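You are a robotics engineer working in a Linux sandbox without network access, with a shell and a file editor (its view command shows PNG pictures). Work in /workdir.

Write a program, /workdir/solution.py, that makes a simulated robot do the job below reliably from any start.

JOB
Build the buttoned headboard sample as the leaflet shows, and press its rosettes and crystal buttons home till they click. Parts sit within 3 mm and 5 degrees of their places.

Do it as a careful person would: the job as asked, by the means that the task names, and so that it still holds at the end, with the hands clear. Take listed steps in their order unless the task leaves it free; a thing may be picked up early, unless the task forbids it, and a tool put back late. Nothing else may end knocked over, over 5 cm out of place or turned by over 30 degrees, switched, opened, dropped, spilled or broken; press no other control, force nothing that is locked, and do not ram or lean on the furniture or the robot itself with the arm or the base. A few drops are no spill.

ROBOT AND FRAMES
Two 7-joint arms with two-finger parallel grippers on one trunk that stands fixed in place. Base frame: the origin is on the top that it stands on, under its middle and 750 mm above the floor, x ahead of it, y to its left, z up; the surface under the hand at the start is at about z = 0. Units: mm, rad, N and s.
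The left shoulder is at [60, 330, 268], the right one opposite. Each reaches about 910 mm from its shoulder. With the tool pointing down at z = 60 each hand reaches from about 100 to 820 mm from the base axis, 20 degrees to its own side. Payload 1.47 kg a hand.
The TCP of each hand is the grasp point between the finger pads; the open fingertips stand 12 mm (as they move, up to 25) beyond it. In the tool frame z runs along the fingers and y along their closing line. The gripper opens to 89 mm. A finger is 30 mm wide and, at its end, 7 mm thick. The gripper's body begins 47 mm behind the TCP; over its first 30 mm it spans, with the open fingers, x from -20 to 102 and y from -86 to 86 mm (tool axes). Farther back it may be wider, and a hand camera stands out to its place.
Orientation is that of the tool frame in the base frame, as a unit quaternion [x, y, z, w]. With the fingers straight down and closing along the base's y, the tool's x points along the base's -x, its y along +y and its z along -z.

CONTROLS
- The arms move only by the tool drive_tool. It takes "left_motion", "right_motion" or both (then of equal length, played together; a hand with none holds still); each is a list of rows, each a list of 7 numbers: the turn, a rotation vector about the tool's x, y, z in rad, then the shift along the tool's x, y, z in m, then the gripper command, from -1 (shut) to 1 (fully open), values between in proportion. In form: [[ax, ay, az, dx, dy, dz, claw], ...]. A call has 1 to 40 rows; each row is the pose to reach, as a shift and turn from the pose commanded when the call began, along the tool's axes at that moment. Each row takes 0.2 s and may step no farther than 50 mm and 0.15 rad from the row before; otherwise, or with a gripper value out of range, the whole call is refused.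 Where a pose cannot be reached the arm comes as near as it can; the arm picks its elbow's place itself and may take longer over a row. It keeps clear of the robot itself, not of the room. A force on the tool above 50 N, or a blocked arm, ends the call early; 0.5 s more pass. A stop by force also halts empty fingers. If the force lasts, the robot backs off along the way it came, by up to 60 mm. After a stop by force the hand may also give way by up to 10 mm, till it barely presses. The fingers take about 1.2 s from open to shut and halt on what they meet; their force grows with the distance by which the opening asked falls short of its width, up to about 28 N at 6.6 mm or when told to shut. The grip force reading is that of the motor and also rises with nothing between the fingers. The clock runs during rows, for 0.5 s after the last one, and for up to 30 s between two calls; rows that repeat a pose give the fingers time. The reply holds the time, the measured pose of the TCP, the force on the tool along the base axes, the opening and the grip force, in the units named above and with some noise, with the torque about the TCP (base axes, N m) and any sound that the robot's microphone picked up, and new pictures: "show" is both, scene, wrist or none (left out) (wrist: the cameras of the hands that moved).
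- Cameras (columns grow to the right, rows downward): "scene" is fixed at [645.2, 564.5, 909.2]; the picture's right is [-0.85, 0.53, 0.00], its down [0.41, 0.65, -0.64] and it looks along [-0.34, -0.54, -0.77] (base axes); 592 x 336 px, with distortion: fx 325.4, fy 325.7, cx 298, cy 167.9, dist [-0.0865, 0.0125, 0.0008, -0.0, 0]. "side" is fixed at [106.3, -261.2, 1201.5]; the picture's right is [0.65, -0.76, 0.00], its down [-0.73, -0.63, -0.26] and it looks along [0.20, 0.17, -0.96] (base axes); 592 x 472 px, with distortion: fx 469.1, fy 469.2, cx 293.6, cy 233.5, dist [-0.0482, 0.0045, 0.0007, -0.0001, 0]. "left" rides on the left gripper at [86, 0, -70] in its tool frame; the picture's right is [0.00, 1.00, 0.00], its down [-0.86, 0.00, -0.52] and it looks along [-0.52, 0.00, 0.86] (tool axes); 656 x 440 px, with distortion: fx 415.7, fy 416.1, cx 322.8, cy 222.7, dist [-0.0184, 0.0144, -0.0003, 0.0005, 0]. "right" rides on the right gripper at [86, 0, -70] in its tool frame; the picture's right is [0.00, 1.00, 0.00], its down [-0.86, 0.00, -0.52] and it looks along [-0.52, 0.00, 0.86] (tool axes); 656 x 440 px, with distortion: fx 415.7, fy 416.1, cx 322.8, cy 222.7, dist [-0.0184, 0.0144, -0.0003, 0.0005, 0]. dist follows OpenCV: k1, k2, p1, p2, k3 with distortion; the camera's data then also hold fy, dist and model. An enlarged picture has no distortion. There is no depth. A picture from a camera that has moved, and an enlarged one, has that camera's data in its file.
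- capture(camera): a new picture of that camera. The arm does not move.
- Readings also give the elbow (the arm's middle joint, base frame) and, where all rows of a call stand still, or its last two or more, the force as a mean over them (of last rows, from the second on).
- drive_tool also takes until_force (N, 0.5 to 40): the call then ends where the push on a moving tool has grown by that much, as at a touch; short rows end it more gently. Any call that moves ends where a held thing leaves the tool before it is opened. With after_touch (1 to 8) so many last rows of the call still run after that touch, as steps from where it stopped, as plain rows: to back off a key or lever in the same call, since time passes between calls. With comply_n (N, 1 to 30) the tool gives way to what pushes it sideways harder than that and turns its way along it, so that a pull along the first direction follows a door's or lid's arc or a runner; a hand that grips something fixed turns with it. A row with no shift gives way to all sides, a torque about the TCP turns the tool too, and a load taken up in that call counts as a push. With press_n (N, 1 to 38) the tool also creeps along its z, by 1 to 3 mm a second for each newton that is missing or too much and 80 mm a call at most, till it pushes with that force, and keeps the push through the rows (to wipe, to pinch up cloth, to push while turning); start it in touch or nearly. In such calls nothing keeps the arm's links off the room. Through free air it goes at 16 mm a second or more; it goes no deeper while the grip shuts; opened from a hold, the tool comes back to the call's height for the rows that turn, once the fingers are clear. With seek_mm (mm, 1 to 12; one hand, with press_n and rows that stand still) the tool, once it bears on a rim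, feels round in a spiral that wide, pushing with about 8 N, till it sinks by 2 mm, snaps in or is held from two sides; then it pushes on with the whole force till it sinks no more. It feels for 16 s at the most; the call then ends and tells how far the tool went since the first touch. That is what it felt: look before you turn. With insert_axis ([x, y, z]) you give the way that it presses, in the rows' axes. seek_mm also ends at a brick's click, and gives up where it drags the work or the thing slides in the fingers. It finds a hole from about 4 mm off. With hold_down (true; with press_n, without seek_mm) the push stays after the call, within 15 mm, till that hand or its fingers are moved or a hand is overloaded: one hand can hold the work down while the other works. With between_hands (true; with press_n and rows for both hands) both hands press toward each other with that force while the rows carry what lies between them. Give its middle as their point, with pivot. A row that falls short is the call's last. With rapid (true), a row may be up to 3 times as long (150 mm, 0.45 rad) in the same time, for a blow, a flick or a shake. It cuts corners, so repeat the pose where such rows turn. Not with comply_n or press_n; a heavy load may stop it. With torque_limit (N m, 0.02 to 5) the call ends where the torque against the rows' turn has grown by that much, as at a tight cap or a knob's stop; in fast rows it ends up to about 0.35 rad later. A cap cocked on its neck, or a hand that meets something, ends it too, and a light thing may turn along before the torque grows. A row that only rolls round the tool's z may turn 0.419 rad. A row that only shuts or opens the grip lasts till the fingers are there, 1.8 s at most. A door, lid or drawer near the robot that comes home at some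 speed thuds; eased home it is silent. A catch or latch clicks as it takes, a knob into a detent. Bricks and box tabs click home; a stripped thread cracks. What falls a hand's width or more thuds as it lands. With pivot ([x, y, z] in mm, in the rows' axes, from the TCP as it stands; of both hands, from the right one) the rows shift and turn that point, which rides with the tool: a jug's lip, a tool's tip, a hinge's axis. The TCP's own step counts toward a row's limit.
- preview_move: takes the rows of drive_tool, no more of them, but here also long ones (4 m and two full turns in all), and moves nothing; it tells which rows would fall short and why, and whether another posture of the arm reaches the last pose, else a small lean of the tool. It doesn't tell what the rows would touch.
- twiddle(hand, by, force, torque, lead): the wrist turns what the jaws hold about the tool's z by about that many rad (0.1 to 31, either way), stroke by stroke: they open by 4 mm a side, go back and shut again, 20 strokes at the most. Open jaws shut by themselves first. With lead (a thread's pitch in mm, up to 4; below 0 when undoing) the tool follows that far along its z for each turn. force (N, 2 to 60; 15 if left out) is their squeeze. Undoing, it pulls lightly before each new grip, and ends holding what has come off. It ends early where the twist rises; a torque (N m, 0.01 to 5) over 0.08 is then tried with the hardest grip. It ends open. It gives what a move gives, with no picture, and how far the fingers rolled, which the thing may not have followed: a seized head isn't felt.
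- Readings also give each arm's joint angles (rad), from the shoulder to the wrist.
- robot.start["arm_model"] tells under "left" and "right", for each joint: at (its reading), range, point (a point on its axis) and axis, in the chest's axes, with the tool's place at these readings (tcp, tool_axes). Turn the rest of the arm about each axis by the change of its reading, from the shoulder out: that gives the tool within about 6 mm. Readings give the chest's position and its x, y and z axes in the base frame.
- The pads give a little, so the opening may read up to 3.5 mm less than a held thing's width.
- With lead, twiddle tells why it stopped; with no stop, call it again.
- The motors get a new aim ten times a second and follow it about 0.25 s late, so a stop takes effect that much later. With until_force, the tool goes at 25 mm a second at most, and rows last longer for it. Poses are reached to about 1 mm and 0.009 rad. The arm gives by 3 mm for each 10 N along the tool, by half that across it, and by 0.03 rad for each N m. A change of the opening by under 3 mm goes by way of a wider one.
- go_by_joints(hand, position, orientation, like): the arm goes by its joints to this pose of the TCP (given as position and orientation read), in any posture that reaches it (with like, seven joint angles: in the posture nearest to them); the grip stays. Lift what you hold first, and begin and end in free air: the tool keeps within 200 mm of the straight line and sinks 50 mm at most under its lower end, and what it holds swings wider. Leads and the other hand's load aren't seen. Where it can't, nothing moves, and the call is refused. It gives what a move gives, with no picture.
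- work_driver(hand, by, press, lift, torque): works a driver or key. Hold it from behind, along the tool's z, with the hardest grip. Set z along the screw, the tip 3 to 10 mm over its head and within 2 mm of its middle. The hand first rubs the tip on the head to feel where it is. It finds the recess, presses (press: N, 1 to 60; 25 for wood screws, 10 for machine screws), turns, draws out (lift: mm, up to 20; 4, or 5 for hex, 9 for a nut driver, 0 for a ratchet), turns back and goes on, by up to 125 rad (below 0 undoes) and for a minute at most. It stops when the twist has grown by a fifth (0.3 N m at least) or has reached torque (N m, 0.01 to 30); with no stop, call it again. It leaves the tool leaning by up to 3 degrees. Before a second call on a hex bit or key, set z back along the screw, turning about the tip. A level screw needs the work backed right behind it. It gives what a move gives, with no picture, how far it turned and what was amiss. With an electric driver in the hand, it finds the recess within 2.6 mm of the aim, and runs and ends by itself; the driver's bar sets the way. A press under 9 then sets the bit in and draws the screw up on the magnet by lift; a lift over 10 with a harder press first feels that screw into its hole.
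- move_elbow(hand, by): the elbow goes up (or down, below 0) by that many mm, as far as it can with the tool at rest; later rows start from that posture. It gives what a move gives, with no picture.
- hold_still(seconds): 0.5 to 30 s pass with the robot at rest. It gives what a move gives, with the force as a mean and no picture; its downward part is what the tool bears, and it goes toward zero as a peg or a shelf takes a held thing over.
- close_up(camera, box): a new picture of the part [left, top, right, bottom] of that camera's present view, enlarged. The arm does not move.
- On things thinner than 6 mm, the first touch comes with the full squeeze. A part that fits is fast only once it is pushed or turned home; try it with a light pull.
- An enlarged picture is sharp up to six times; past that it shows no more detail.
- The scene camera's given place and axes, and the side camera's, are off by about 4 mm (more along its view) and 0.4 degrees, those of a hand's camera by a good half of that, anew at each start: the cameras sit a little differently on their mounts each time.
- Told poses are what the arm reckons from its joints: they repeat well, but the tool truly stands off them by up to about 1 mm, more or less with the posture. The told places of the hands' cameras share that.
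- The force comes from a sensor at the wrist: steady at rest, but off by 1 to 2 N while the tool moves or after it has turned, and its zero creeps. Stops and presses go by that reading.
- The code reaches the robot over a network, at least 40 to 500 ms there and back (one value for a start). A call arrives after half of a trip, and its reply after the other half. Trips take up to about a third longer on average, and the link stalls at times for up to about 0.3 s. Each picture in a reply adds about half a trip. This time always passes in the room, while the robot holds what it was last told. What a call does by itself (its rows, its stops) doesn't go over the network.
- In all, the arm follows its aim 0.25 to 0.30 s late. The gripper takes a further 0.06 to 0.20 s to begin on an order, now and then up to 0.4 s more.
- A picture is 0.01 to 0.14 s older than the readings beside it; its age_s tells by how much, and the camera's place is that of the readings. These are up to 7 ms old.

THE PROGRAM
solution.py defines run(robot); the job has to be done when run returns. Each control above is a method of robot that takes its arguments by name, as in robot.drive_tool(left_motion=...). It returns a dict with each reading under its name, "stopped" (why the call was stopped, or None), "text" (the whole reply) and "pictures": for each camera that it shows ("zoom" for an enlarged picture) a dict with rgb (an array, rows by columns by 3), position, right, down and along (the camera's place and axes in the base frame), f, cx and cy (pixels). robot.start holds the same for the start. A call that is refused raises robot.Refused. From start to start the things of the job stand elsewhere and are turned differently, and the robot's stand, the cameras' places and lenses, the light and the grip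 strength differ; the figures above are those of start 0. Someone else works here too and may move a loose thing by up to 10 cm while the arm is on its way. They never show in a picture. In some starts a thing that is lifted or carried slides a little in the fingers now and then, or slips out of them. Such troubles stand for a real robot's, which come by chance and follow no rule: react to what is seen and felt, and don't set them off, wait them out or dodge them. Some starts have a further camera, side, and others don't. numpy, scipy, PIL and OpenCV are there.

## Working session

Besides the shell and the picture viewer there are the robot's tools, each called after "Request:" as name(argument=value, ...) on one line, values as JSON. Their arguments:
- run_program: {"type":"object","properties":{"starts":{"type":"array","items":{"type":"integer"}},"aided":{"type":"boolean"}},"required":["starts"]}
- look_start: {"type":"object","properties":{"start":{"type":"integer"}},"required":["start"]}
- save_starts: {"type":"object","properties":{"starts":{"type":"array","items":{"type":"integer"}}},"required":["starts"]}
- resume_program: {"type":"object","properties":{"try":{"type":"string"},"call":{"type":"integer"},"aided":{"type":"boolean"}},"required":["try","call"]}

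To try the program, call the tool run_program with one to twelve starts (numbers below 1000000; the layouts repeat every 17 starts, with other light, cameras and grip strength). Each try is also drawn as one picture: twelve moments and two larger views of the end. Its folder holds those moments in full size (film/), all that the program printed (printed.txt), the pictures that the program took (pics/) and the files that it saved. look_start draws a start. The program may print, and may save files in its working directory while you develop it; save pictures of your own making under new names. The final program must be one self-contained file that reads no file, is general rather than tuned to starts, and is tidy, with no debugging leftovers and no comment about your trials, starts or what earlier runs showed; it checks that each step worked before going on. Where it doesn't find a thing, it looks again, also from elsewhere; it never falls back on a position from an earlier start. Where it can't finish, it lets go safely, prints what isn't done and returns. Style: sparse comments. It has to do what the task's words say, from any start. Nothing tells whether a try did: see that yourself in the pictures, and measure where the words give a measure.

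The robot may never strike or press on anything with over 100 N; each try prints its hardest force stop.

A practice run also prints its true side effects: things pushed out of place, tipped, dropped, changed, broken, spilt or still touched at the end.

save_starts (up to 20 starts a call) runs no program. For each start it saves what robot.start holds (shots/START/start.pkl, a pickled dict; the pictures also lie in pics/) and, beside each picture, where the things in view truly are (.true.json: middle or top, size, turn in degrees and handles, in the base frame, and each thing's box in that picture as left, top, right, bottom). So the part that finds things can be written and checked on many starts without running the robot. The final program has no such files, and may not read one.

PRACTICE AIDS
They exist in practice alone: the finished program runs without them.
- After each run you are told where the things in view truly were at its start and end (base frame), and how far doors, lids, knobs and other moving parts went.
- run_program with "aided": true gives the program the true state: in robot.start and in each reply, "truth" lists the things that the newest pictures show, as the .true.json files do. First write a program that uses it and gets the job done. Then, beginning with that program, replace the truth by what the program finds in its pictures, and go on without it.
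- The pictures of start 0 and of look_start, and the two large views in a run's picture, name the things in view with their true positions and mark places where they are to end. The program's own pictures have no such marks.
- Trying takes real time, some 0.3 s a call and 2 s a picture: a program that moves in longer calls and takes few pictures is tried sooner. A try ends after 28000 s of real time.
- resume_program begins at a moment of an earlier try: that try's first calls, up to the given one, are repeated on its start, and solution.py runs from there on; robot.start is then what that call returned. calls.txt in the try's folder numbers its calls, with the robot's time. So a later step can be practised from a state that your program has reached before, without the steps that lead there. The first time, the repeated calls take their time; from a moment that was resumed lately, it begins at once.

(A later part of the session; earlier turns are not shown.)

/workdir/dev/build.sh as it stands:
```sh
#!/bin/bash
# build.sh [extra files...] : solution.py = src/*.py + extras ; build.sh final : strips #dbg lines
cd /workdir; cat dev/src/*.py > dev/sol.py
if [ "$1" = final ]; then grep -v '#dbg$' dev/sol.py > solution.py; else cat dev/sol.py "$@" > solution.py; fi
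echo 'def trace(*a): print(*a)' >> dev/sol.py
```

```bash
cd /workdir; cat dev/brief.sh; bash dev/brief.sh 032 200 40
```

```text
#!/bin/bash
# brief.sh RUNPREFIX : the unusual lines of each try
for d in $(ls -dv /workdir/runs/$1_start*); do echo "== $(basename $d)"
grep -E -v '^\[[0-9]+\] +(found .*True|survey|calibrated|board \[|locate.*True|at grasp|in hand|track|inspect|pick|via|HEARD snap|SETBACK|insert .*False|press .*snap|step |bed |follow|fingers|round|long)' $d/trace.txt | cut -c1-${2:-190} | head -${3:-24}; done
== 032_start54
rail: the rail slipped out
[172] STOPPED drive_tool stopped in row 1 (right hand): the held thing left the tool; the commanded pose is now the measured one
[194] board again [ 1.5 -0.5  0. ] share 0.84
[194] suspects rail [(array([ 342.2, -211.6,    9. ]), 0.97), (array([222.2,  94.4,   9. ]), 0.33)]
[203] study rail [ 342.2 -211.6    9. ] 0.97 -> [ 340.8 -212.3    9.2] lean 0.01 low -0.2 score 0.77 True 4
[213] locate rail [ 340.8 -205.9    9.2] moved [-0.7  6.9  0. ] score 0.23 alike 0.00 False
rail: the rail isn't as it was
[233] board again [-0.1  0.1  0. ] share 0.85
[233] suspects rail [(array([ 246.5, -179.1,    9. ]), 0.95), (array([219.5,  93.9,   9. ]), 0.34), (array([243.5,  93.9,   9. ]), 0.33)]
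[242] study rail [ 246.5 -179.1    9. ] 0.95 -> [ 247.1 -180.4    9.1] lean 0.05 low -0.7 score 0.69 True 4
[463] refused [389.3 173.6 224.2] [ 0.5 -0.4 -0.   2.4 -0.   1.1 -2.7] [ 46.3 472.5 160. ] [-2.5 -0.7  0.5  2.8 -2.8 -1.   2.5]
[464] refused [435.8 612.3 319.8] [-1.3 -0.5  0.4  2.6 -1.4 -0.1 -0.1] [ 46.3 472.5 160. ] [-2.5 -0.7  0.5  2.8 -2.8 -1.   2.5]
[464] refused [435.8 612.3 319.8] [-1.3 -0.5  0.4  2.6 -1.4 -0.1 -0.1] [ 46.3 472.5 160. ] [-2.5 -0.7  0.5  2.8 -2.8 -1.   2.5]
[465] refused [249.4 633.4 239.4] [-1.4 -0.5  0.2  2.5 -2.7 -0.5  1.9] [ 46.3 472.5 160. ] [-2.5 -0.7  0.5  2.8 -2.8 -1.   2.5]
teal pad: no free way
[478]    swung [0.43, 0.45, 0.46, 0.47, 0.4, 0.41, 0.5, 0.43, 0.65, 0.61, 0.78, 0.65, 0.41, 0.47, 0.46, 0.47, 0.4, 0.46]
[482]    swung [0.56, 0.46, 0.45, 0.44, 0.53, 0.51, 0.53, 0.47, 0.7, 0.71, 0.74, 0.55, 0.55, 0.52, 0.52, 0.55, 0.34, 0.34]
[665] insert button off [0.7 0.6] height 12.5 release 4.1 True
[686] refused [ 22.4 753.4 330. ] [-1.7 -0.2  0.   1.9  0.   1.4 -0.9] [168.2 400.8 160. ] [-1.6 -0.6  0.7  2.7 -2.8 -1.1  2.7]
[687] refused [334.6 827.3 319.3] [-2.6 -0.8  1.3  2.3 -1.3 -0.2  1.3] [168.2 400.8 160. ] [-1.6 -0.6  0.7  2.7 -2.8 -1.1  2.7]
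[687] refused [334.6 827.3 319.3] [-2.6 -0.8  1.3  2.3 -1.3 -0.2  1.3] [168.2 400.8 160. ] [-1.6 -0.6  0.7  2.7 -2.8 -1.1  2.7]
[688] refused [430.6 609.  240.1] [-2.2 -0.6  1.3  2.1 -2.5 -0.6  2.7] [168.2 400.8 160. ] [-1.6 -0.6  0.7  2.7 -2.8 -1.1  2.7]
button: no free way
[717] preview left hand would fall short: row 5, 6 (row 5: the arm would meet the robot's body; short by 6.0 mm and 0.0 rad; no clear posture reaches the last pose from here; it does with the tool tur
button: the arm can't get down to the button
[718] refused [ 385.1 -603.2  329.7] [-0.8 -0.2  0.1  1.9  0.   1.4 -0.9] [163.5 247.  172. ] [ 1.4  0.4 -0.   1.7  0.2  1.   2. ]
[719] refused [ 541.9 -151.4  239.7] [0.2 0.1 0.1 1.9 0.1 1.1 0.6] [163.5 247.  172. ] [ 1.4  0.4 -0.   1.7  0.2  1.   2. ]
[719] refused [ 541.9 -151.4  239.7] [0.2 0.1 0.1 1.9 0.1 1.1 0.6] [163.5 247.  172. ] [ 1.4  0.4 -0.   1.7  0.2  1.   2. ]
[720] refused [414.1  92.8 240.4] [ 0.8  0.2 -0.   1.8  0.1  1.1  1.3] [163.5 247.  172. ] [ 1.4  0.4 -0.   1.7  0.2  1.   2. ]
button: no free way
[734] set down button [321.  -87.4  44.4] lean 1.24 slant 0.65
[750] board again [ 0.6 -0.1 -0. ] share 0.67
[750] suspects button [(array([323. , -55.4,  52.2]), 0.78), (array([323. , -88.4,  10.2]), 0.7), (array([266. , -19.4,  40.2]), 0.46), (array([260. , -37.4,  10.2]), 0.42)]
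[759] study button [323.  -55.4  52.2] 0.78 -> [322.1 -36.9  73.5] lean 1.98 low 58.4 score 0.12 False 4
[767] study button [320.  -85.4  10.2] 0.75 -> [320.5 -87.9  15. ] lean 1.20 low -2.4 score 0.52 True 4
The headboard is built.
cpu 163
== 032_start71
[389] refused [390.1 173.3 223.8] [ 0.5 -0.4 -0.   2.4 -0.   1.1 -2.7] [ 46.3 472.6 160. ] [-2.5 -0.7  0.5  2.8 -2.8 -1.   2.5]
[390] refused [436.  612.5 319.9] [-1.2 -0.5  0.4  2.6 -1.4 -0.1 -0.1] [ 46.3 472.6 160. ] [-2.5 -0.7  0.5  2.8 -2.8 -1.   2.5]
[390] refused [436.  612.5 319.9] [-1.2 -0.5  0.4  2.6 -1.4 -0.1 -0.1] [ 46.3 472.6 160. ] [-2.5 -0.7  0.5  2.8 -2.8 -1.   2.5]
[391] refused [250.3 633.8 240. ] [-1.4 -0.5  0.2  2.5 -2.7 -0.5  1.9] [ 46.3 472.6 160. ] [-2.5 -0.7  0.5  2.8 -2.8 -1.   2.5]
teal pad: no free way
[405]    swung [0.55, 0.47, 0.48, 0.44, 0.46, 0.4, 0.46, 0.42, 0.69, 0.71, 0.82, 0.61, 0.49, 0.53, 0.36, 0.51, 0.37, 0.42]
[706] insert button off [ 0.8 -0.4] height 12.1 release 6.3 True
[726] refused [352.7 171.8 171.8] [ 0.2 -0.4  0.3  2.6  0.1  0.9  2.8] [168.5 400.5 160. ] [-1.6 -0.6  0.7  2.7 -2.8 -1.1  2.7]
[727] refused [273.1 541.6 299.8] [-0.8 -0.6  0.   2.4  0.   1.4  2.6] [168.5 400.5 160. ] [-1.6 -0.6  0.7  2.7 -2.8 -1.1  2.7]
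[727] refused [273.1 541.6 299.8] [-0.8 -0.6  0.   2.4  0.   1.4  2.6] [168.5 400.5 160. ] [-1.6 -0.6  0.7  2.7 -2.8 -1.1  2.7]
[728] refused [138.2 619.5 299.3] [-1.3 -0.6 -0.   2.4 -0.   1.4  2.6] [168.5 400.5 160. ] [-1.6 -0.6  0.7  2.7 -2.8 -1.1  2.7]
button: no free way
[764] preview left hand would fall short: row 5, 6 (row 5: the arm would meet the robot's body; short by 7.0 mm and 0.0 rad; no clear posture reaches the last pose from here; it does with the tool tur
button: the arm can't get down to the button
[765] refused [ 385.3 -603.2  329.8] [-0.7 -0.2  0.   1.9  0.   1.4 -0.9] [163.2 246.  172. ] [ 1.4  0.4 -0.   1.7  0.2  1.   2. ]
[766] refused [ 541.5 -149.8  239.8] [0.3 0.1 0.  1.9 0.1 1.1 0.6] [163.2 246.  172. ] [ 1.4  0.4 -0.   1.7  0.2  1.   2. ]
[766] refused [ 541.5 -149.8  239.8] [0.3 0.1 0.  1.9 0.1 1.1 0.6] [163.2 246.  172. ] [ 1.4  0.4 -0.   1.7  0.2  1.   2. ]
[767] refused [412.5  93.3 240.5] [ 0.9  0.2 -0.   1.7  0.1  1.1  1.3] [163.2 246.  172. ] [ 1.4  0.4 -0.   1.7  0.2  1.   2. ]
button: no free way
[780] set down button [ 393.9 -137.8   41.1] lean 1.24 slant 0.64
[795] board again [-1.8 -0.5  0. ] share 0.53
[795] suspects button [(array([ 401.9, -141.8,   10.2]), 0.79), (array([194.9,  -3.8,  10.2]), 0.44), (array([245.9, -63.8,  10.2]), 0.4), (array([521.9,   5.2,  10.2]), 0.34)]
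[804] study button [ 401.9 -141.8   10.2] 0.77 -> [ 399.5 -140.5   15.8] lean 1.24 low -0.2 score 0.55 True 4
The headboard is built.
cpu 135
== 032_start88
[148]    swung [0.35, 0.33, 0.36, 0.38, 0.41, 0.37, 0.76, 0.63, 0.7, 0.79, 0.77, 0.82, 0.6, 0.61, 0.52, 0.49, 0.36, 0.48]
[406]    swung [0.45, 0.37, 0.27, 0.41, 0.44, 0.3, 0.26, 0.29, 0.29, 0.38, 0.37, 0.41, 0.56, 0.58, 0.38, 0.33, 0.33, 0.34]
[410]    swung [0.5, 0.43, 0.47, 0.35, 0.37, 0.38, 0.56, 0.39, 0.62, 0.58, 0.47, 0.23, 0.41, 0.41, 0.33, 0.36, 0.31, 0.29]
[599] refused [ 23.8 753.4 329.9] [-1.7 -0.2  0.   1.9  0.   1.4 -0.9] [168.  401.3 160. ] [-1.6 -0.6  0.7  2.7 -2.8 -1.1  2.7]
[600] refused [334.9 827.4 320.3] [-2.5 -0.7  1.2  2.3 -1.4 -0.1  1.3] [168.  401.3 160. ] [-1.6 -0.6  0.7  2.7 -2.8 -1.1  2.7]
[600] refused [334.9 827.4 320.3] [-2.5 -0.7  1.2  2.3 -1.4 -0.1  1.3] [168.  401.3 160. ] [-1.6 -0.6  0.7  2.7 -2.8 -1.1  2.7]
[601] refused [341.4 610.8 239.8] [-1.7 -0.5  0.8  2.3 -2.7 -0.5  2.6] [168.  401.3 160. ] [-1.6 -0.6  0.7  2.7 -2.8 -1.1  2.7]
button: no free way
[641] preview left hand would fall short: row 5, 6 (row 5: the arm would meet the robot's body; short by 7.0 mm and 0.0 rad; no clear posture reaches the last pose from here; it does with the tool tur
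button: the arm can't get down to the button
[642] refused [ 385.4 -603.1  330.2] [-0.8 -0.2  0.1  1.9  0.   1.4 -0.9] [163.4 246.9 172. ] [ 1.4  0.4 -0.   1.7  0.2  1.   2. ]
[643] refused [ 541.1 -150.7  240.6] [0.2 0.1 0.1 1.9 0.1 1.1 0.6] [163.4 246.9 172. ] [ 1.4  0.4 -0.   1.7  0.2  1.   2. ]
[643] refused [ 541.1 -150.7  240.6] [0.2 0.1 0.1 1.9 0.1 1.1 0.6] [163.4 246.9 172. ] [ 1.4  0.4 -0.   1.7  0.2  1.   2. ]
[644] refused [412.3  93.9 239.5] [ 0.9  0.2 -0.   1.8  0.1  1.1  1.3] [163.4 246.9 172. ] [ 1.4  0.4 -0.   1.7  0.2  1.   2. ]
button: no free way
[658] set down button [ 417.1 -186.    39.3] lean 1.24 slant 0.64
[674] board again [ 0.2 -0.1  0. ] share 0.57
[674] suspects button [(array([ 419.1, -187. ,   10.2]), 0.8), (array([584.1, -94. ,  10.2]), 0.44), (array([524.1,   2. ,  10.2]), 0.4), (array([599.1, -70. ,  25.2]), 0.38)]
[683] study button [ 419.1 -190.    10.2] 0.77 -> [ 417.6 -186.8   15.3] lean 1.26 low 0.1 score 0.51 True 4
[713] insert button off [-0.8  0.3] height 12.0 release 9.8 True
[724] insert button off [-0.6  1.2] height 12.0 release 9.8 True
[735] insert button off [0.6 0.2] height 11.9 release 9.8 True
[745] insert button off [-0.9 -0.3] height 11.8 release 9.8 True
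[753] insert button off [-0.2  1.2] height 12.1 release 9.8 True
[765] insert button off [ 0.8 -0.2] height 11.9 release 9.8 True
The headboard is built.
cpu 129
== 032_start101
stile: the stile slipped out
[154] board again [0.3 0.2 0. ] share 0.72
[154] suspects stile [(array([ 469.3, -134.1,    9. ]), 0.96), (array([ 364.3, -113.1,    9. ]), 0.43), (array([268.3, 207.9,   9. ]), 0.41), (array([268.3,  54.9,   9. ]), 0.39)]
[163] study stile [ 469.3 -134.1    9. ] 0.96 -> [ 467.4 -134.3    9. ] lean 3.11 low -0.7 score 0.83 True 4
[176] meeting right [410.   60.2 240. ] [-0.  1.  0.] [0.2 0.1 0.2 2.4 1.9 1.3 2.1] [ 0.6 -0.1 -1.   2.7  1.2  1.7  2.1] cost -1.0
[181] offered [ 1.2 -2.2  0.9] [20.8 -6.6  1.7] share 0.85
[184] taken 31.9 [0.  0.1 0.2] [-0.1  0.  -0.6]
[190]    swung [0.42, 0.35, 0.37, 0.44, 0.37, 0.38, 0.53, 0.53, 0.67, 0.61, 0.65, 0.49, 0.23, 0.2, 0.25, 0.26, 0.26, 0.28]
[190] set down stile [631.5 491.1  41.1] lean 0.01 slant 0.00
[208] suspects stile [(array([629.5, 492.1,   9. ]), 0.96)]
[217] study stile [629.5 492.1   9. ] 0.96 -> [631.4 490.6   8.5] lean 0.00 low -0.5 score 0.77 True 4
[320] insert rail off [ 0.6 -1.3] height 3.3 release -1.0 True
[445] insert rosette off [ 1.1 -0.4] height 9.4 release 2.5 True
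[455] insert rosette off [-0.3 -1.4] height 9.4 release 2.5 True
[553] refused [226.4 394.6 166.9] [ 0.5 -0.5 -0.6  2.6  2.8 -1.  -0.9] [444.2  57.1 160. ] [ 0.3  0.6  0.6  1.5  2.8 -1.2 -2.2]
[708] insert button off [0.3 0.2] height 12.4 release 4.7 True
The headboard is built.
cpu 89
```

```bash
cd /workdir; awk '/^\[64[0-9]\]|^\[6[5-9][0-9]\]|^\[7[0-9][0-9]\]|^button/' runs/032_start88/trace.txt | grep -v "step\|round" | cut -c1-220; cat runs/032_start88/printed.txt | tail
```

```text
button: no free way
[640]    follow [-0.4 -2.1  0.1] turn 0.010 match 0.219
[640] locate button [135.6 271.6  40.4] moved [-0.4 -2.1  0.1] score 0.22 alike 0.99 True
[641] preview left hand would fall short: row 5, 6 (row 5: the arm would meet the robot's body; short by 7.0 mm and 0.0 rad; no clear posture reaches the last pose from here; it does with the tool turned by [0.0, 0.262, 
button: the arm can't get down to the button
[641] SETBACK
[641] pick right button [135.6 271.6  40.4] cost 8.6 tilt 0.15 lean 0.00 30.0 46.0 [ 1.4  0.4 -0.   1.7  0.2  1.   2. ]
[642] refused [ 385.4 -603.1  330.2] [-0.8 -0.2  0.1  1.9  0.   1.4 -0.9] [163.4 246.9 172. ] [ 1.4  0.4 -0.   1.7  0.2  1.   2. ]
[642] via [ 541.3 -150.8  240. ]
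[643] refused [ 541.1 -150.7  240.6] [0.2 0.1 0.1 1.9 0.1 1.1 0.6] [163.4 246.9 172. ] [ 1.4  0.4 -0.   1.7  0.2  1.   2. ]
[643] refused [ 541.1 -150.7  240.6] [0.2 0.1 0.1 1.9 0.1 1.1 0.6] [163.4 246.9 172. ] [ 1.4  0.4 -0.   1.7  0.2  1.   2. ]
[643] via [412.8  93.9 240. ]
[644] refused [412.3  93.9 239.5] [ 0.9  0.2 -0.   1.8  0.1  1.1  1.3] [163.4 246.9 172. ] [ 1.4  0.4 -0.   1.7  0.2  1.   2. ]
button: no free way
[644] SETBACK
[644] pick left button [135.6 271.6  40.4] cost 6.5 tilt 0.60 lean 0.00 30.0 46.0 [ 0.7 -0.5  0.   2.7 -0.   1.5 -0.1]
[647]    follow [ 0.4 -0.4  0.1] turn 0.012 match 0.196
[647] locate button [136.1 271.2  40.5] moved [ 0.4 -0.4  0.1] score 0.20 alike 1.00 True
[650]    follow [ 1.5 -1.6 -0.1] turn 0.007 match 0.205
[650] locate button [137.5 269.6  40.4] moved [ 1.5 -1.6 -0.1] score 0.20 alike 0.98 True
[652] at grasp [0.2 0.1 0.3]
[658]    follow [ 0.1  0.4 -6.9] turn 0.007 match 0.158
[658] in hand button (array([-4.4, -0.1,  5.4]), array([-0.,  0., -0.]))
[658] set down button [ 417.1 -186.    39.3] lean 1.24 slant 0.64
[664] via [458.4 560.  300. ]
[674] survey 4
[674] board again [ 0.2 -0.1  0. ] share 0.57
[674] suspects button [(array([ 419.1, -187. ,   10.2]), 0.8), (array([584.1, -94. ,  10.2]), 0.44), (array([524.1,   2. ,  10.2]), 0.4), (array([599.1, -70. ,  25.2]), 0.38)]
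[683] study button [ 419.1 -190.    10.2] 0.77 -> [ 417.6 -186.8   15.3] lean 1.26 low 0.1 score 0.51 True 4
[684] pick right button [ 417.6 -186.8   15.3] cost 2.5 tilt 0.96 lean 1.26 30 46 [ 1.   0.4 -0.2  1.8 -0.5  1.7  2.6]
[687]    follow [-0.2  0.6 -0. ] turn 0.016 match 0.198
[687] locate button [ 417.4 -186.2   15.3] moved [-0.2  0.6 -0. ] score 0.20 alike 0.95 True
[690]    follow [ 0.2 -0.   0. ] turn 0.030 match 0.218
[690] locate button [ 417.7 -186.3   15.3] moved [ 0.2 -0.   0. ] score 0.22 alike 0.76 True
[691] at grasp [-0.1 -0.5  0.1]
[697]    follow [-0.1 -0.2  0.5] turn 0.029 match 0.167
[697] in hand button (array([-0.1, -0.2, -0.4]), array([-0., -0., -0.]))
[697] track [ 0.7 -1.  -0.7] [-0.5 -2.1 -2.2] share 0.56 n 1540
[713] insert button off [-0.8  0.3] height 12.0 release 9.8 True
[724] insert button off [-0.6  1.2] height 12.0 release 9.8 True
[735] insert button off [0.6 0.2] height 11.9 release 9.8 True
[745] insert button off [-0.9 -0.3] height 11.8 release 9.8 True
[753] insert button off [-0.2  1.2] height 12.1 release 9.8 True
[765] insert button off [ 0.8 -0.2] height 11.9 release 9.8 True
[772] insert button off [-2. -1.] height 9.7 release 9.8 False
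[779] HEARD snap
[779] press height -0.9 True ['snap']
```

View /workdir/runs/032_start88/film.png

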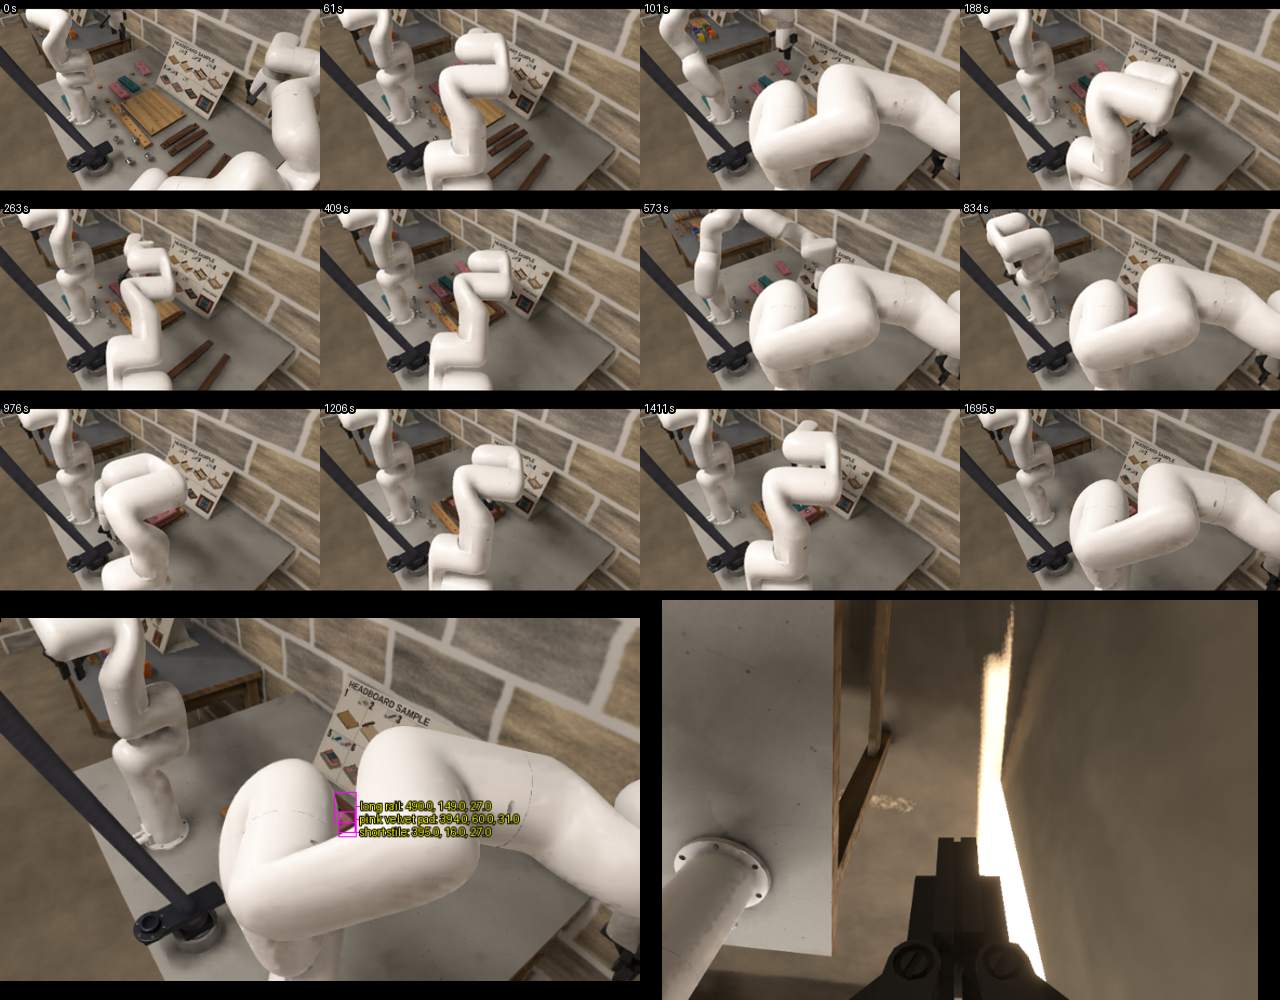

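```bash
cd /workdir; bash dev/build.sh final; awk 'length>120' solution.py; wc -l solution.py; cat /tmp/unused.py | head -30; python3 /tmp/unused.py; grep -n "trace\|#dbg\|open(\|pickle\|truth" solution.py; grep -n "^\s*#" solution.py; python3 -m pyflakes solution.py 2>&1 | head; python3 -c "import solution"
```

```text
2127 solution.py
import ast,re,sys,collections
src=open('/workdir/solution.py').read(); t=ast.parse(src)
names=collections.Counter()
for n in ast.walk(t):
    if isinstance(n,ast.Name) and isinstance(n.ctx,ast.Load): names[n.id]+=1
    if isinstance(n,ast.Attribute) and isinstance(n.ctx,ast.Load): names[n.attr]+=1
for n in ast.walk(t):
    if isinstance(n,(ast.Import,ast.ImportFrom)):
        for a in n.names:
            k=a.asname or a.name
            if not names[k]: print('unused import',k)
    if isinstance(n,(ast.FunctionDef,ast.ClassDef)) and not names[n.name] and not n.name.startswith('__'): print('unused def',n.name)
    if isinstance(n,ast.Attribute) and isinstance(n.ctx,ast.Store) and not names[n.attr]: print('unused attr',n.attr)
for n in t.body:
    if isinstance(n,ast.Assign):
        for x in ast.walk(n.targets[0]):
            if isinstance(x,ast.Name) and not names[x.id]: print('unused global',x.id)
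for f in ast.walk(t):
    if isinstance(f,ast.FunctionDef):
        loads={x.id for x in ast.walk(f) if isinstance(x,ast.Name) and isinstance(x.ctx,ast.Load)}
        st={x.id for x in ast.walk(f) if isinstance(x,ast.Name) and isinstance(x.ctx,ast.Store)}|{a.arg for a in f.args.args}
        u=[s for s in st-loads if s not in('_','self')]
        if u: print('unused local',f.name,u)
unused def run
19:# ---------------------------------------------------------------- poses
129:# ---------------------------------------------------------------- the parts
242:# Where each part belongs in the board's axes, in the leaflet's order.
253:# ---------------------------------------------------------------- the hand's shape, and room for it
316:# The robot keeps balls round a hand (x, y, z, radius) off upright rods in its body (x, y, foot, top, radius).
329:# ---------------------------------------------------------------- pictures
407:        # Sunlit wood burns out in red, then in green; the blue that it lacks still tells its tint.
431:# ---------------------------------------------------------------- fitting outlines to pictures
630:# ---------------------------------------------------------------- finding things
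892:# ---------------------------------------------------------------- arms
962:# ---------------------------------------------------------------- choosing grasps
967:# Where a fallen part can be held (height along its axis, width), and how it can be laid down (lean, cost).
971:# Ways to push, with shut fingers or with one finger's edge: (opening, turn, the TCP's offset to the side).
973:# How high the fingers must stay at a seat, and how far over it a part begins to go in.
1250:# ---------------------------------------------------------------- moving a hand
1432:# ---------------------------------------------------------------- the job
1449:    # ------------------------------------------------------------ what is where
1509:    # ------------------------------------------------------------ looking round
1688:    # ------------------------------------------------------------ taking a part
1866:    # ------------------------------------------------------------ seating a part
2062:    # ------------------------------------------------------------ the whole job
python3.13: No module named pyflakes
```

```bash
cd /workdir; cp solution.py dev/final_v1.py; md5sum solution.py
```

```text
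803a4d29055b444283bcfe7b9468855f  solution.py
```

Request:
run_program(starts=[204,205,206,207,208,209])

```text
start 204: the program ran to its end; ended at 1337 s after 659 calls; force stops 0; side effects: none; picture: runs/033_start204/film.png
truly, at the start (base frame, mm): plywood backboard middle [479.0, -83.0, 24.0], turned -89.0 degrees; short stile middle [442.0, -285.0, 9.0], turned -3.0 degrees; long rail middle [436.0, -424.0, 9.0], turned -1.0 degrees; short stile middle [427.0, -358.0, 9.0], turned 8.0 degrees; long rail middle [434.0, -528.0, 9.0], turned -171.0 degrees; pink velvet pad middle [347.0, 173.0, 13.0], turned -5.0 degrees; teal velvet pad middle [258.0, 198.0, 13.0], turned -2.0 degrees; teal velvet pad middle [445.0, 176.0, 13.0], turned -4.0 degrees; pink velvet pad middle [552.0, 171.0, 13.0], turned 2.0 degrees; corner rosette middle [367.0, 300.0, 9.0], turned -26.0 degrees; corner rosette middle [633.0, 211.0, 9.0], turned -122.0 degrees; corner rosette middle [450.0, 320.0, 9.0], turned 154.0 degrees; corner rosette middle [223.0, 374.0, 9.0], turned -35.0 degrees; crystal stud button middle [265.0, 74.0, 25.0], turned 54.0 degrees; crystal stud button middle [161.0, -13.0, 25.0], turned 102.0 degrees; crystal stud button middle [184.0, -280.0, 25.0], turned -139.0 degrees
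truly, at the end (base frame, mm): plywood backboard middle [479.0, -83.0, 24.0], turned -89.0 degrees; short stile middle [477.0, 46.0, 27.0], turned 1.0 degrees; long rail middle [379.0, -84.0, 27.0], turned 91.0 degrees; short stile middle [480.0, -213.0, 27.0], turned 1.0 degrees; long rail middle [578.0, -82.0, 27.0], turned -89.0 degrees; pink velvet pad middle [480.0, -168.0, 31.0], turned -89.0 degrees; teal velvet pad middle [480.0, -111.0, 31.0], turned -89.0 degrees; teal velvet pad middle [479.0, -55.0, 31.0], turned -89.0 degrees; pink velvet pad middle [479.0, 1.0, 31.0], turned 91.0 degrees; corner rosette middle [579.0, -211.0, 45.0], turned 124.0 degrees; corner rosette middle [576.0, 47.0, 45.0], turned -90.0 degrees; corner rosette middle [378.0, 45.0, 45.0], turned 124.0 degrees; corner rosette middle [381.0, -213.0, 45.0], turned 137.0 degrees; crystal stud button middle [516.0, 2.0, 31.0], turned 95.0 degrees; crystal stud button middle [440.0, -55.0, 31.0], turned 134.0 degrees; crystal stud button middle [442.0, -168.0, 31.0], turned 70.0 degrees
The headboard is built.

start 205: the program ran to its end; ended at 1507 s after 691 calls; force stops 0; side effects: none; picture: runs/033_start205/film.png
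truly, at the start (base frame, mm): plywood backboard middle [465.0, -7.0, 24.0], turned -84.0 degrees; short stile middle [445.0, -195.0, 9.0], turned 0.0 degrees; long rail middle [510.0, -337.0, 9.0], turned 9.0 degrees; short stile middle [393.0, -246.0, 9.0], turned -1.0 degrees; long rail middle [334.0, -417.0, 9.0], turned -1.0 degrees; pink velvet pad middle [350.0, 256.0, 13.0], turned -1.0 degrees; teal velvet pad middle [264.0, 335.0, 13.0], turned 4.0 degrees; teal velvet pad middle [291.0, 509.0, 13.0], turned 62.0 degrees; pink velvet pad middle [562.0, 298.0, 13.0], turned -172.0 degrees; corner rosette middle [420.0, 387.0, 9.0], turned -39.0 degrees; corner rosette middle [85.0, 229.0, 9.0], turned 130.0 degrees; corner rosette middle [473.0, 280.0, 9.0], turned -25.0 degrees; corner rosette middle [612.0, 467.0, 9.0], turned 131.0 degrees; crystal stud button middle [185.0, 133.0, 25.0], turned -115.0 degrees; crystal stud button middle [264.0, 81.0, 25.0], turned -49.0 degrees; crystal stud button middle [145.0, 194.0, 25.0], turned 70.0 degrees
truly, at the end (base frame, mm): plywood backboard middle [465.0, -7.0, 24.0], turned -84.0 degrees; short stile middle [478.0, -136.0, 27.0], turned 6.0 degrees; long rail middle [564.0, 3.0, 27.0], turned 96.0 degrees; short stile middle [453.0, 122.0, 27.0], turned 6.0 degrees; long rail middle [366.0, -17.0, 27.0], turned 96.0 degrees; pink velvet pad middle [457.0, 78.0, 31.0], turned 96.0 degrees; teal velvet pad middle [468.0, -36.0, 31.0], turned 96.0 degrees; teal velvet pad middle [462.0, 22.0, 31.0], turned 96.0 degrees; pink velvet pad middle [474.0, -91.0, 31.0], turned -84.0 degrees; corner rosette middle [354.0, 112.0, 45.0], turned -61.0 degrees; corner rosette middle [379.0, -145.0, 45.0],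 turned 46.0 degrees; corner rosette middle [576.0, -126.0, 45.0], turned 130.0 degrees; corner rosette middle [551.0, 131.0, 45.0], turned 167.0 degrees; crystal stud button middle [419.0, 73.0, 31.0], turned -139.0 degrees; crystal stud button middle [500.0, 24.0, 31.0], turned -102.0 degrees; crystal stud button middle [495.0, 81.0, 31.0], turned -75.0 degrees
button: no free way
The headboard is built.

start 206: the program ran to its end; ended at 1716 s after 828 calls; force stops 0; side effects: none; picture: runs/033_start206/film.png
truly, at the start (base frame, mm): plywood backboard middle [373.0, 238.0, 24.0], turned -91.0 degrees; short stile middle [345.0, 55.0, 9.0], turned 0.0 degrees; long rail middle [320.0, -71.0, 9.0], turned 0.0 degrees; short stile middle [404.0, -245.0, 9.0], turned -160.0 degrees; long rail middle [295.0, -123.0, 9.0], turned -1.0 degrees; pink velvet pad middle [288.0, 519.0, 13.0], turned -77.0 degrees; teal velvet pad middle [49.0, 457.0, 13.0], turned -72.0 degrees; teal velvet pad middle [461.0, 746.0, 13.0], turned -77.0 degrees; pink velvet pad middle [439.0, 504.0, 13.0], turned -179.0 degrees; corner rosette middle [276.0, 661.0, 9.0], turned -124.0 degrees; corner rosette middle [601.0, 599.0, 9.0], turned -14.0 degrees; corner rosette middle [248.0, 775.0, 9.0], turned 23.0 degrees; corner rosette middle [533.0, 552.0, 9.0], turned -117.0 degrees; crystal stud button middle [49.0, 551.0, 25.0], turned 25.0 degrees; crystal stud button middle [199.0, 430.0, 25.0], turned -52.0 degrees; crystal stud button middle [204.0, 232.0, 23.0], turned -19.0 degrees
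truly, at the end (base frame, mm): plywood backboard middle [373.0, 238.0, 24.0], turned -91.0 degrees; short stile middle [376.0, 368.0, 27.0], turned 179.0 degrees; long rail middle [473.0, 235.0, 27.0], turned 89.0 degrees; short stile middle [370.0, 109.0, 27.0], turned 179.0 degrees; long rail middle [274.0, 240.0, 27.0], turned 89.0 degrees; pink velvet pad middle [370.0, 154.0, 31.0], turned 89.0 degrees; teal velvet pad middle [373.0, 211.0, 31.0], turned -91.0 degrees; teal velvet pad middle [373.0, 267.0, 31.0], turned 89.0 degrees; pink velvet pad middle [375.0, 323.0, 31.0], turned 89.0 degrees; corner rosette middle [277.0, 369.0, 45.0], turned -155.0 degrees; corner rosette middle [469.0, 107.0, 45.0], turned 135.0 degrees; corner rosette middle [271.0, 111.0, 45.0], turned -127.0 degrees; corner rosette middle [475.0, 365.0, 45.0], turned -87.0 degrees; crystal stud button middle [413.0, 322.0, 31.0], turned 54.0 degrees; crystal stud button middle [337.0, 324.0, 31.0], turned -19.0 degrees; crystal stud button middle [336.0, 267.0, 31.0], turned 177.0 degrees
teal pad: no free way
button: the button isn't as it was
button: the button isn't as it was
button: no free way
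button: no free way
button: the arm can't get down to the button
The headboard is built.

start 207: the program ran to its end; ended at 1800 s after 736 calls; force stops 0; side effects: none; picture: runs/033_start207/film.png
truly, at the start (base frame, mm): plywood backboard middle [390.0, 145.0, 24.0], turned -88.0 degrees; short stile middle [399.0, -83.0, 9.0], turned 0.0 degrees; long rail middle [348.0, -336.0, 9.0], turned 13.0 degrees; short stile middle [404.0, -136.0, 9.0], turned 180.0 degrees; long rail middle [341.0, -215.0, 9.0], turned -176.0 degrees; pink velvet pad middle [320.0, 400.0, 13.0], turned 1.0 degrees; teal velvet pad middle [46.0, 472.0, 13.0], turned -177.0 degrees; teal velvet pad middle [403.0, 422.0, 13.0], turned 5.0 degrees; pink velvet pad middle [571.0, 518.0, 13.0], turned 170.0 degrees; corner rosette middle [223.0, 364.0, 9.0], turned 43.0 degrees; corner rosette middle [482.0, 511.0, 9.0], turned 37.0 degrees; corner rosette middle [483.0, 370.0, 9.0], turned 127.0 degrees; corner rosette middle [244.0, 511.0, 9.0], turned -2.0 degrees; crystal stud button middle [160.0, 393.0, 25.0], turned -52.0 degrees; crystal stud button middle [148.0, 176.0, 25.0], turned 40.0 degrees; crystal stud button middle [230.0, 196.0, 31.0], turned 90.0 degrees
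truly, at the end (base frame, mm): plywood backboard middle [391.0, 145.0, 24.0], turned -88.0 degrees; short stile middle [386.0, 275.0, 27.0], turned 2.0 degrees; long rail middle [291.0, 142.0, 27.0], turned 92.0 degrees; short stile middle [395.0, 16.0, 27.0], turned -178.0 degrees; long rail middle [490.0, 149.0, 27.0], turned -88.0 degrees; pink velvet pad middle [389.0, 230.0, 31.0], turned 92.0 degrees; teal velvet pad middle [392.0, 117.0, 31.0], turned 92.0 degrees; teal velvet pad middle [389.0, 173.0, 31.0], turned 92.0 degrees; pink velvet pad middle [394.0, 61.0, 31.0], turned 92.0 degrees; corner rosette middle [296.0, 13.0, 45.0], turned -135.0 degrees; corner rosette middle [485.0, 277.0, 45.0], turned 68.0 degrees; corner rosette middle [494.0, 20.0, 45.0], turned -93.0 degrees; corner rosette middle [287.0, 271.0, 45.0], turned -30.0 degrees; crystal stud button middle [426.0, 231.0, 31.0], turned 41.0 degrees; crystal stud button middle [352.0, 172.0, 31.0], turned 104.0 degrees; crystal stud button middle [428.0, 175.0, 31.0], turned 32.0 degrees
button: no free way
button: the arm can't get down to the button
button: no free way
The headboard is built.

start 208: the program ran to its end; ended at 1759 s after 790 calls; force stops 0; side effects: none; picture: runs/033_start208/film.png
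truly, at the start (base frame, mm): plywood backboard middle [454.0, 7.0, 24.0], turned -95.0 degrees; short stile middle [441.0, -196.0, 9.0], turned -6.0 degrees; long rail middle [431.0, -330.0, 9.0], turned -178.0 degrees; short stile middle [466.0, -263.0, 9.0], turned -2.0 degrees; long rail middle [452.0, -389.0, 9.0], turned 2.0 degrees; pink velvet pad middle [364.0, 305.0, 13.0], turned -6.0 degrees; teal velvet pad middle [187.0, 209.0, 13.0], turned -12.0 degrees; teal velvet pad middle [509.0, 263.0, 13.0], turned 175.0 degrees; pink velvet pad middle [656.0, 305.0, 13.0], turned 174.0 degrees; corner rosette middle [446.0, 456.0, 9.0], turned -20.0 degrees; corner rosette middle [555.0, 424.0, 9.0], turned -35.0 degrees; corner rosette middle [278.0, 272.0, 9.0], turned 20.0 degrees; corner rosette middle [317.0, 529.0, 9.0], turned -75.0 degrees; crystal stud button middle [288.0, 141.0, 31.0], turned 89.0 degrees; crystal stud button middle [172.0, -91.0, 25.0], turned -177.0 degrees; crystal stud button middle [215.0, -140.0, 25.0], turned 4.0 degrees
truly, at the end (base frame, mm): plywood backboard middle [454.0, 7.0, 24.0], turned -95.0 degrees; short stile middle [441.0, -122.0, 27.0], turned -5.0 degrees; long rail middle [355.0, 17.0, 27.0], turned -95.0 degrees; short stile middle [466.0, 136.0, 27.0], turned -5.0 degrees; long rail middle [553.0, -2.0, 27.0], turned 85.0 degrees; pink velvet pad middle [462.0, 92.0, 31.0], turned -95.0 degrees; teal velvet pad middle [451.0, -20.0, 31.0], turned -95.0 degrees; teal velvet pad middle [456.0, 36.0, 31.0], turned 85.0 degrees; pink velvet pad middle [446.0, -77.0, 31.0], turned 85.0 degrees; corner rosette middle [540.0, -131.0, 45.0], turned 133.0 degrees; corner rosette middle [565.0, 126.0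, 45.0], turned -11.0 degrees; corner rosette middle [343.0, -112.0, 45.0], turned -132.0 degrees; corner rosette middle [368.0, 145.0, 45.0], turned -100.0 degrees; crystal stud button middle [500.0, 88.0, 31.0], turned 115.0 degrees; crystal stud button middle [413.0, -17.0, 31.0], turned -93.0 degrees; crystal stud button middle [489.0, -24.0, 31.0], turned -129.0 degrees
rosette: the rosette slipped out
rosette: the rosette slipped out
button: no free way
The headboard is built.

start 209: the program ran to its end; ended at 1813 s after 815 calls; force stops 0; side effects: none; picture: runs/033_start209/film.png
truly, at the start (base frame, mm): plywood backboard middle [454.0, 3.0, 24.0], turned -92.0 degrees; short stile middle [445.0, -195.0, 9.0], turned 0.0 degrees; long rail middle [260.0, -481.0, 9.0], turned -9.0 degrees; short stile middle [553.0, -311.0, 9.0], turned -169.0 degrees; long rail middle [386.0, -393.0, 9.0], turned 2.0 degrees; pink velvet pad middle [367.0, 275.0, 13.0], turned 0.0 degrees; teal velvet pad middle [458.0, 511.0, 13.0], turned 126.0 degrees; teal velvet pad middle [445.0, 316.0, 13.0], turned -179.0 degrees; pink velvet pad middle [660.0, 307.0, 13.0], turned -87.0 degrees; corner rosette middle [110.0, 187.0, 9.0], turned 154.0 degrees; corner rosette middle [549.0, 401.0, 9.0], turned -61.0 degrees; corner rosette middle [196.0, 369.0, 9.0], turned 163.0 degrees; corner rosette middle [221.0, 301.0, 9.0], turned -92.0 degrees; crystal stud button middle [326.0, -295.0, 25.0], turned 92.0 degrees; crystal stud button middle [189.0, -20.0, 25.0], turned -35.0 degrees; crystal stud button middle [278.0, -191.0, 25.0], turned -130.0 degrees
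truly, at the end (base frame, mm): plywood backboard middle [454.0, 3.0, 24.0], turned -92.0 degrees; short stile middle [451.0, -126.0, 27.0], turned -2.0 degrees; long rail middle [355.0, 6.0, 27.0], turned 88.0 degrees; short stile middle [458.0, 133.0, 27.0], turned 178.0 degrees; long rail middle [554.0, 0.0, 27.0], turned 88.0 degrees; pink velvet pad middle [456.0, 88.0, 31.0], turned -91.0 degrees; teal velvet pad middle [455.0, 32.0, 31.0], turned 89.0 degrees; teal velvet pad middle [453.0, -25.0, 31.0], turned -92.0 degrees; pink velvet pad middle [452.0, -81.0, 31.0], turned -92.0 degrees; corner rosette middle [352.0, -123.0, 45.0], turned -178.0 degrees; corner rosette middle [557.0, 129.0, 45.0], turned -27.0 degrees; corner rosette middle [359.0, 135.0, 45.0], turned -138.0 degrees; corner rosette middle [550.0, -129.0, 45.0], turned 146.0 degrees; crystal stud button middle [493.0, 30.0, 31.0], turned 88.0 degrees; crystal stud button middle [492.0, -26.0, 31.0], turned -32.0 degrees; crystal stud button middle [417.0, 32.0, 31.0], turned 22.0 degrees
stile: the stile isn't as it was
pink pad: the pink pad slipped out
pink pad: the pink pad slipped out
The headboard is built.
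```

```bash
cd /workdir; ls runs/033_start204 runs/033_start204/film; ls runs/033_start204/pics | tail -4; tail -5 runs/033_start204/calls.txt | cut -c1-200; cat runs/033_start204/printed.txt | cut -c1-300
```

```text
runs/033_start204:
calls.txt
film
film.png
pics
printed.txt
solution.py

runs/033_start204/film:
00_0s.png
01_43s.png
02_98s.png
03_143s.png
04_226s.png
05_313s.png
06_484s.png
07_669s.png
08_826s.png
09_971s.png
10_1197s.png
11_1337s.png
694_right.json
694_right.png
704_right.json
704_right.png
654 1322.1 s drive_tool
655 1328.3 s drive_tool
656 1329.5 s drive_tool
657 1333.4 s drive_tool
658 1337.3 s go_by_joints
The headboard is built.
```

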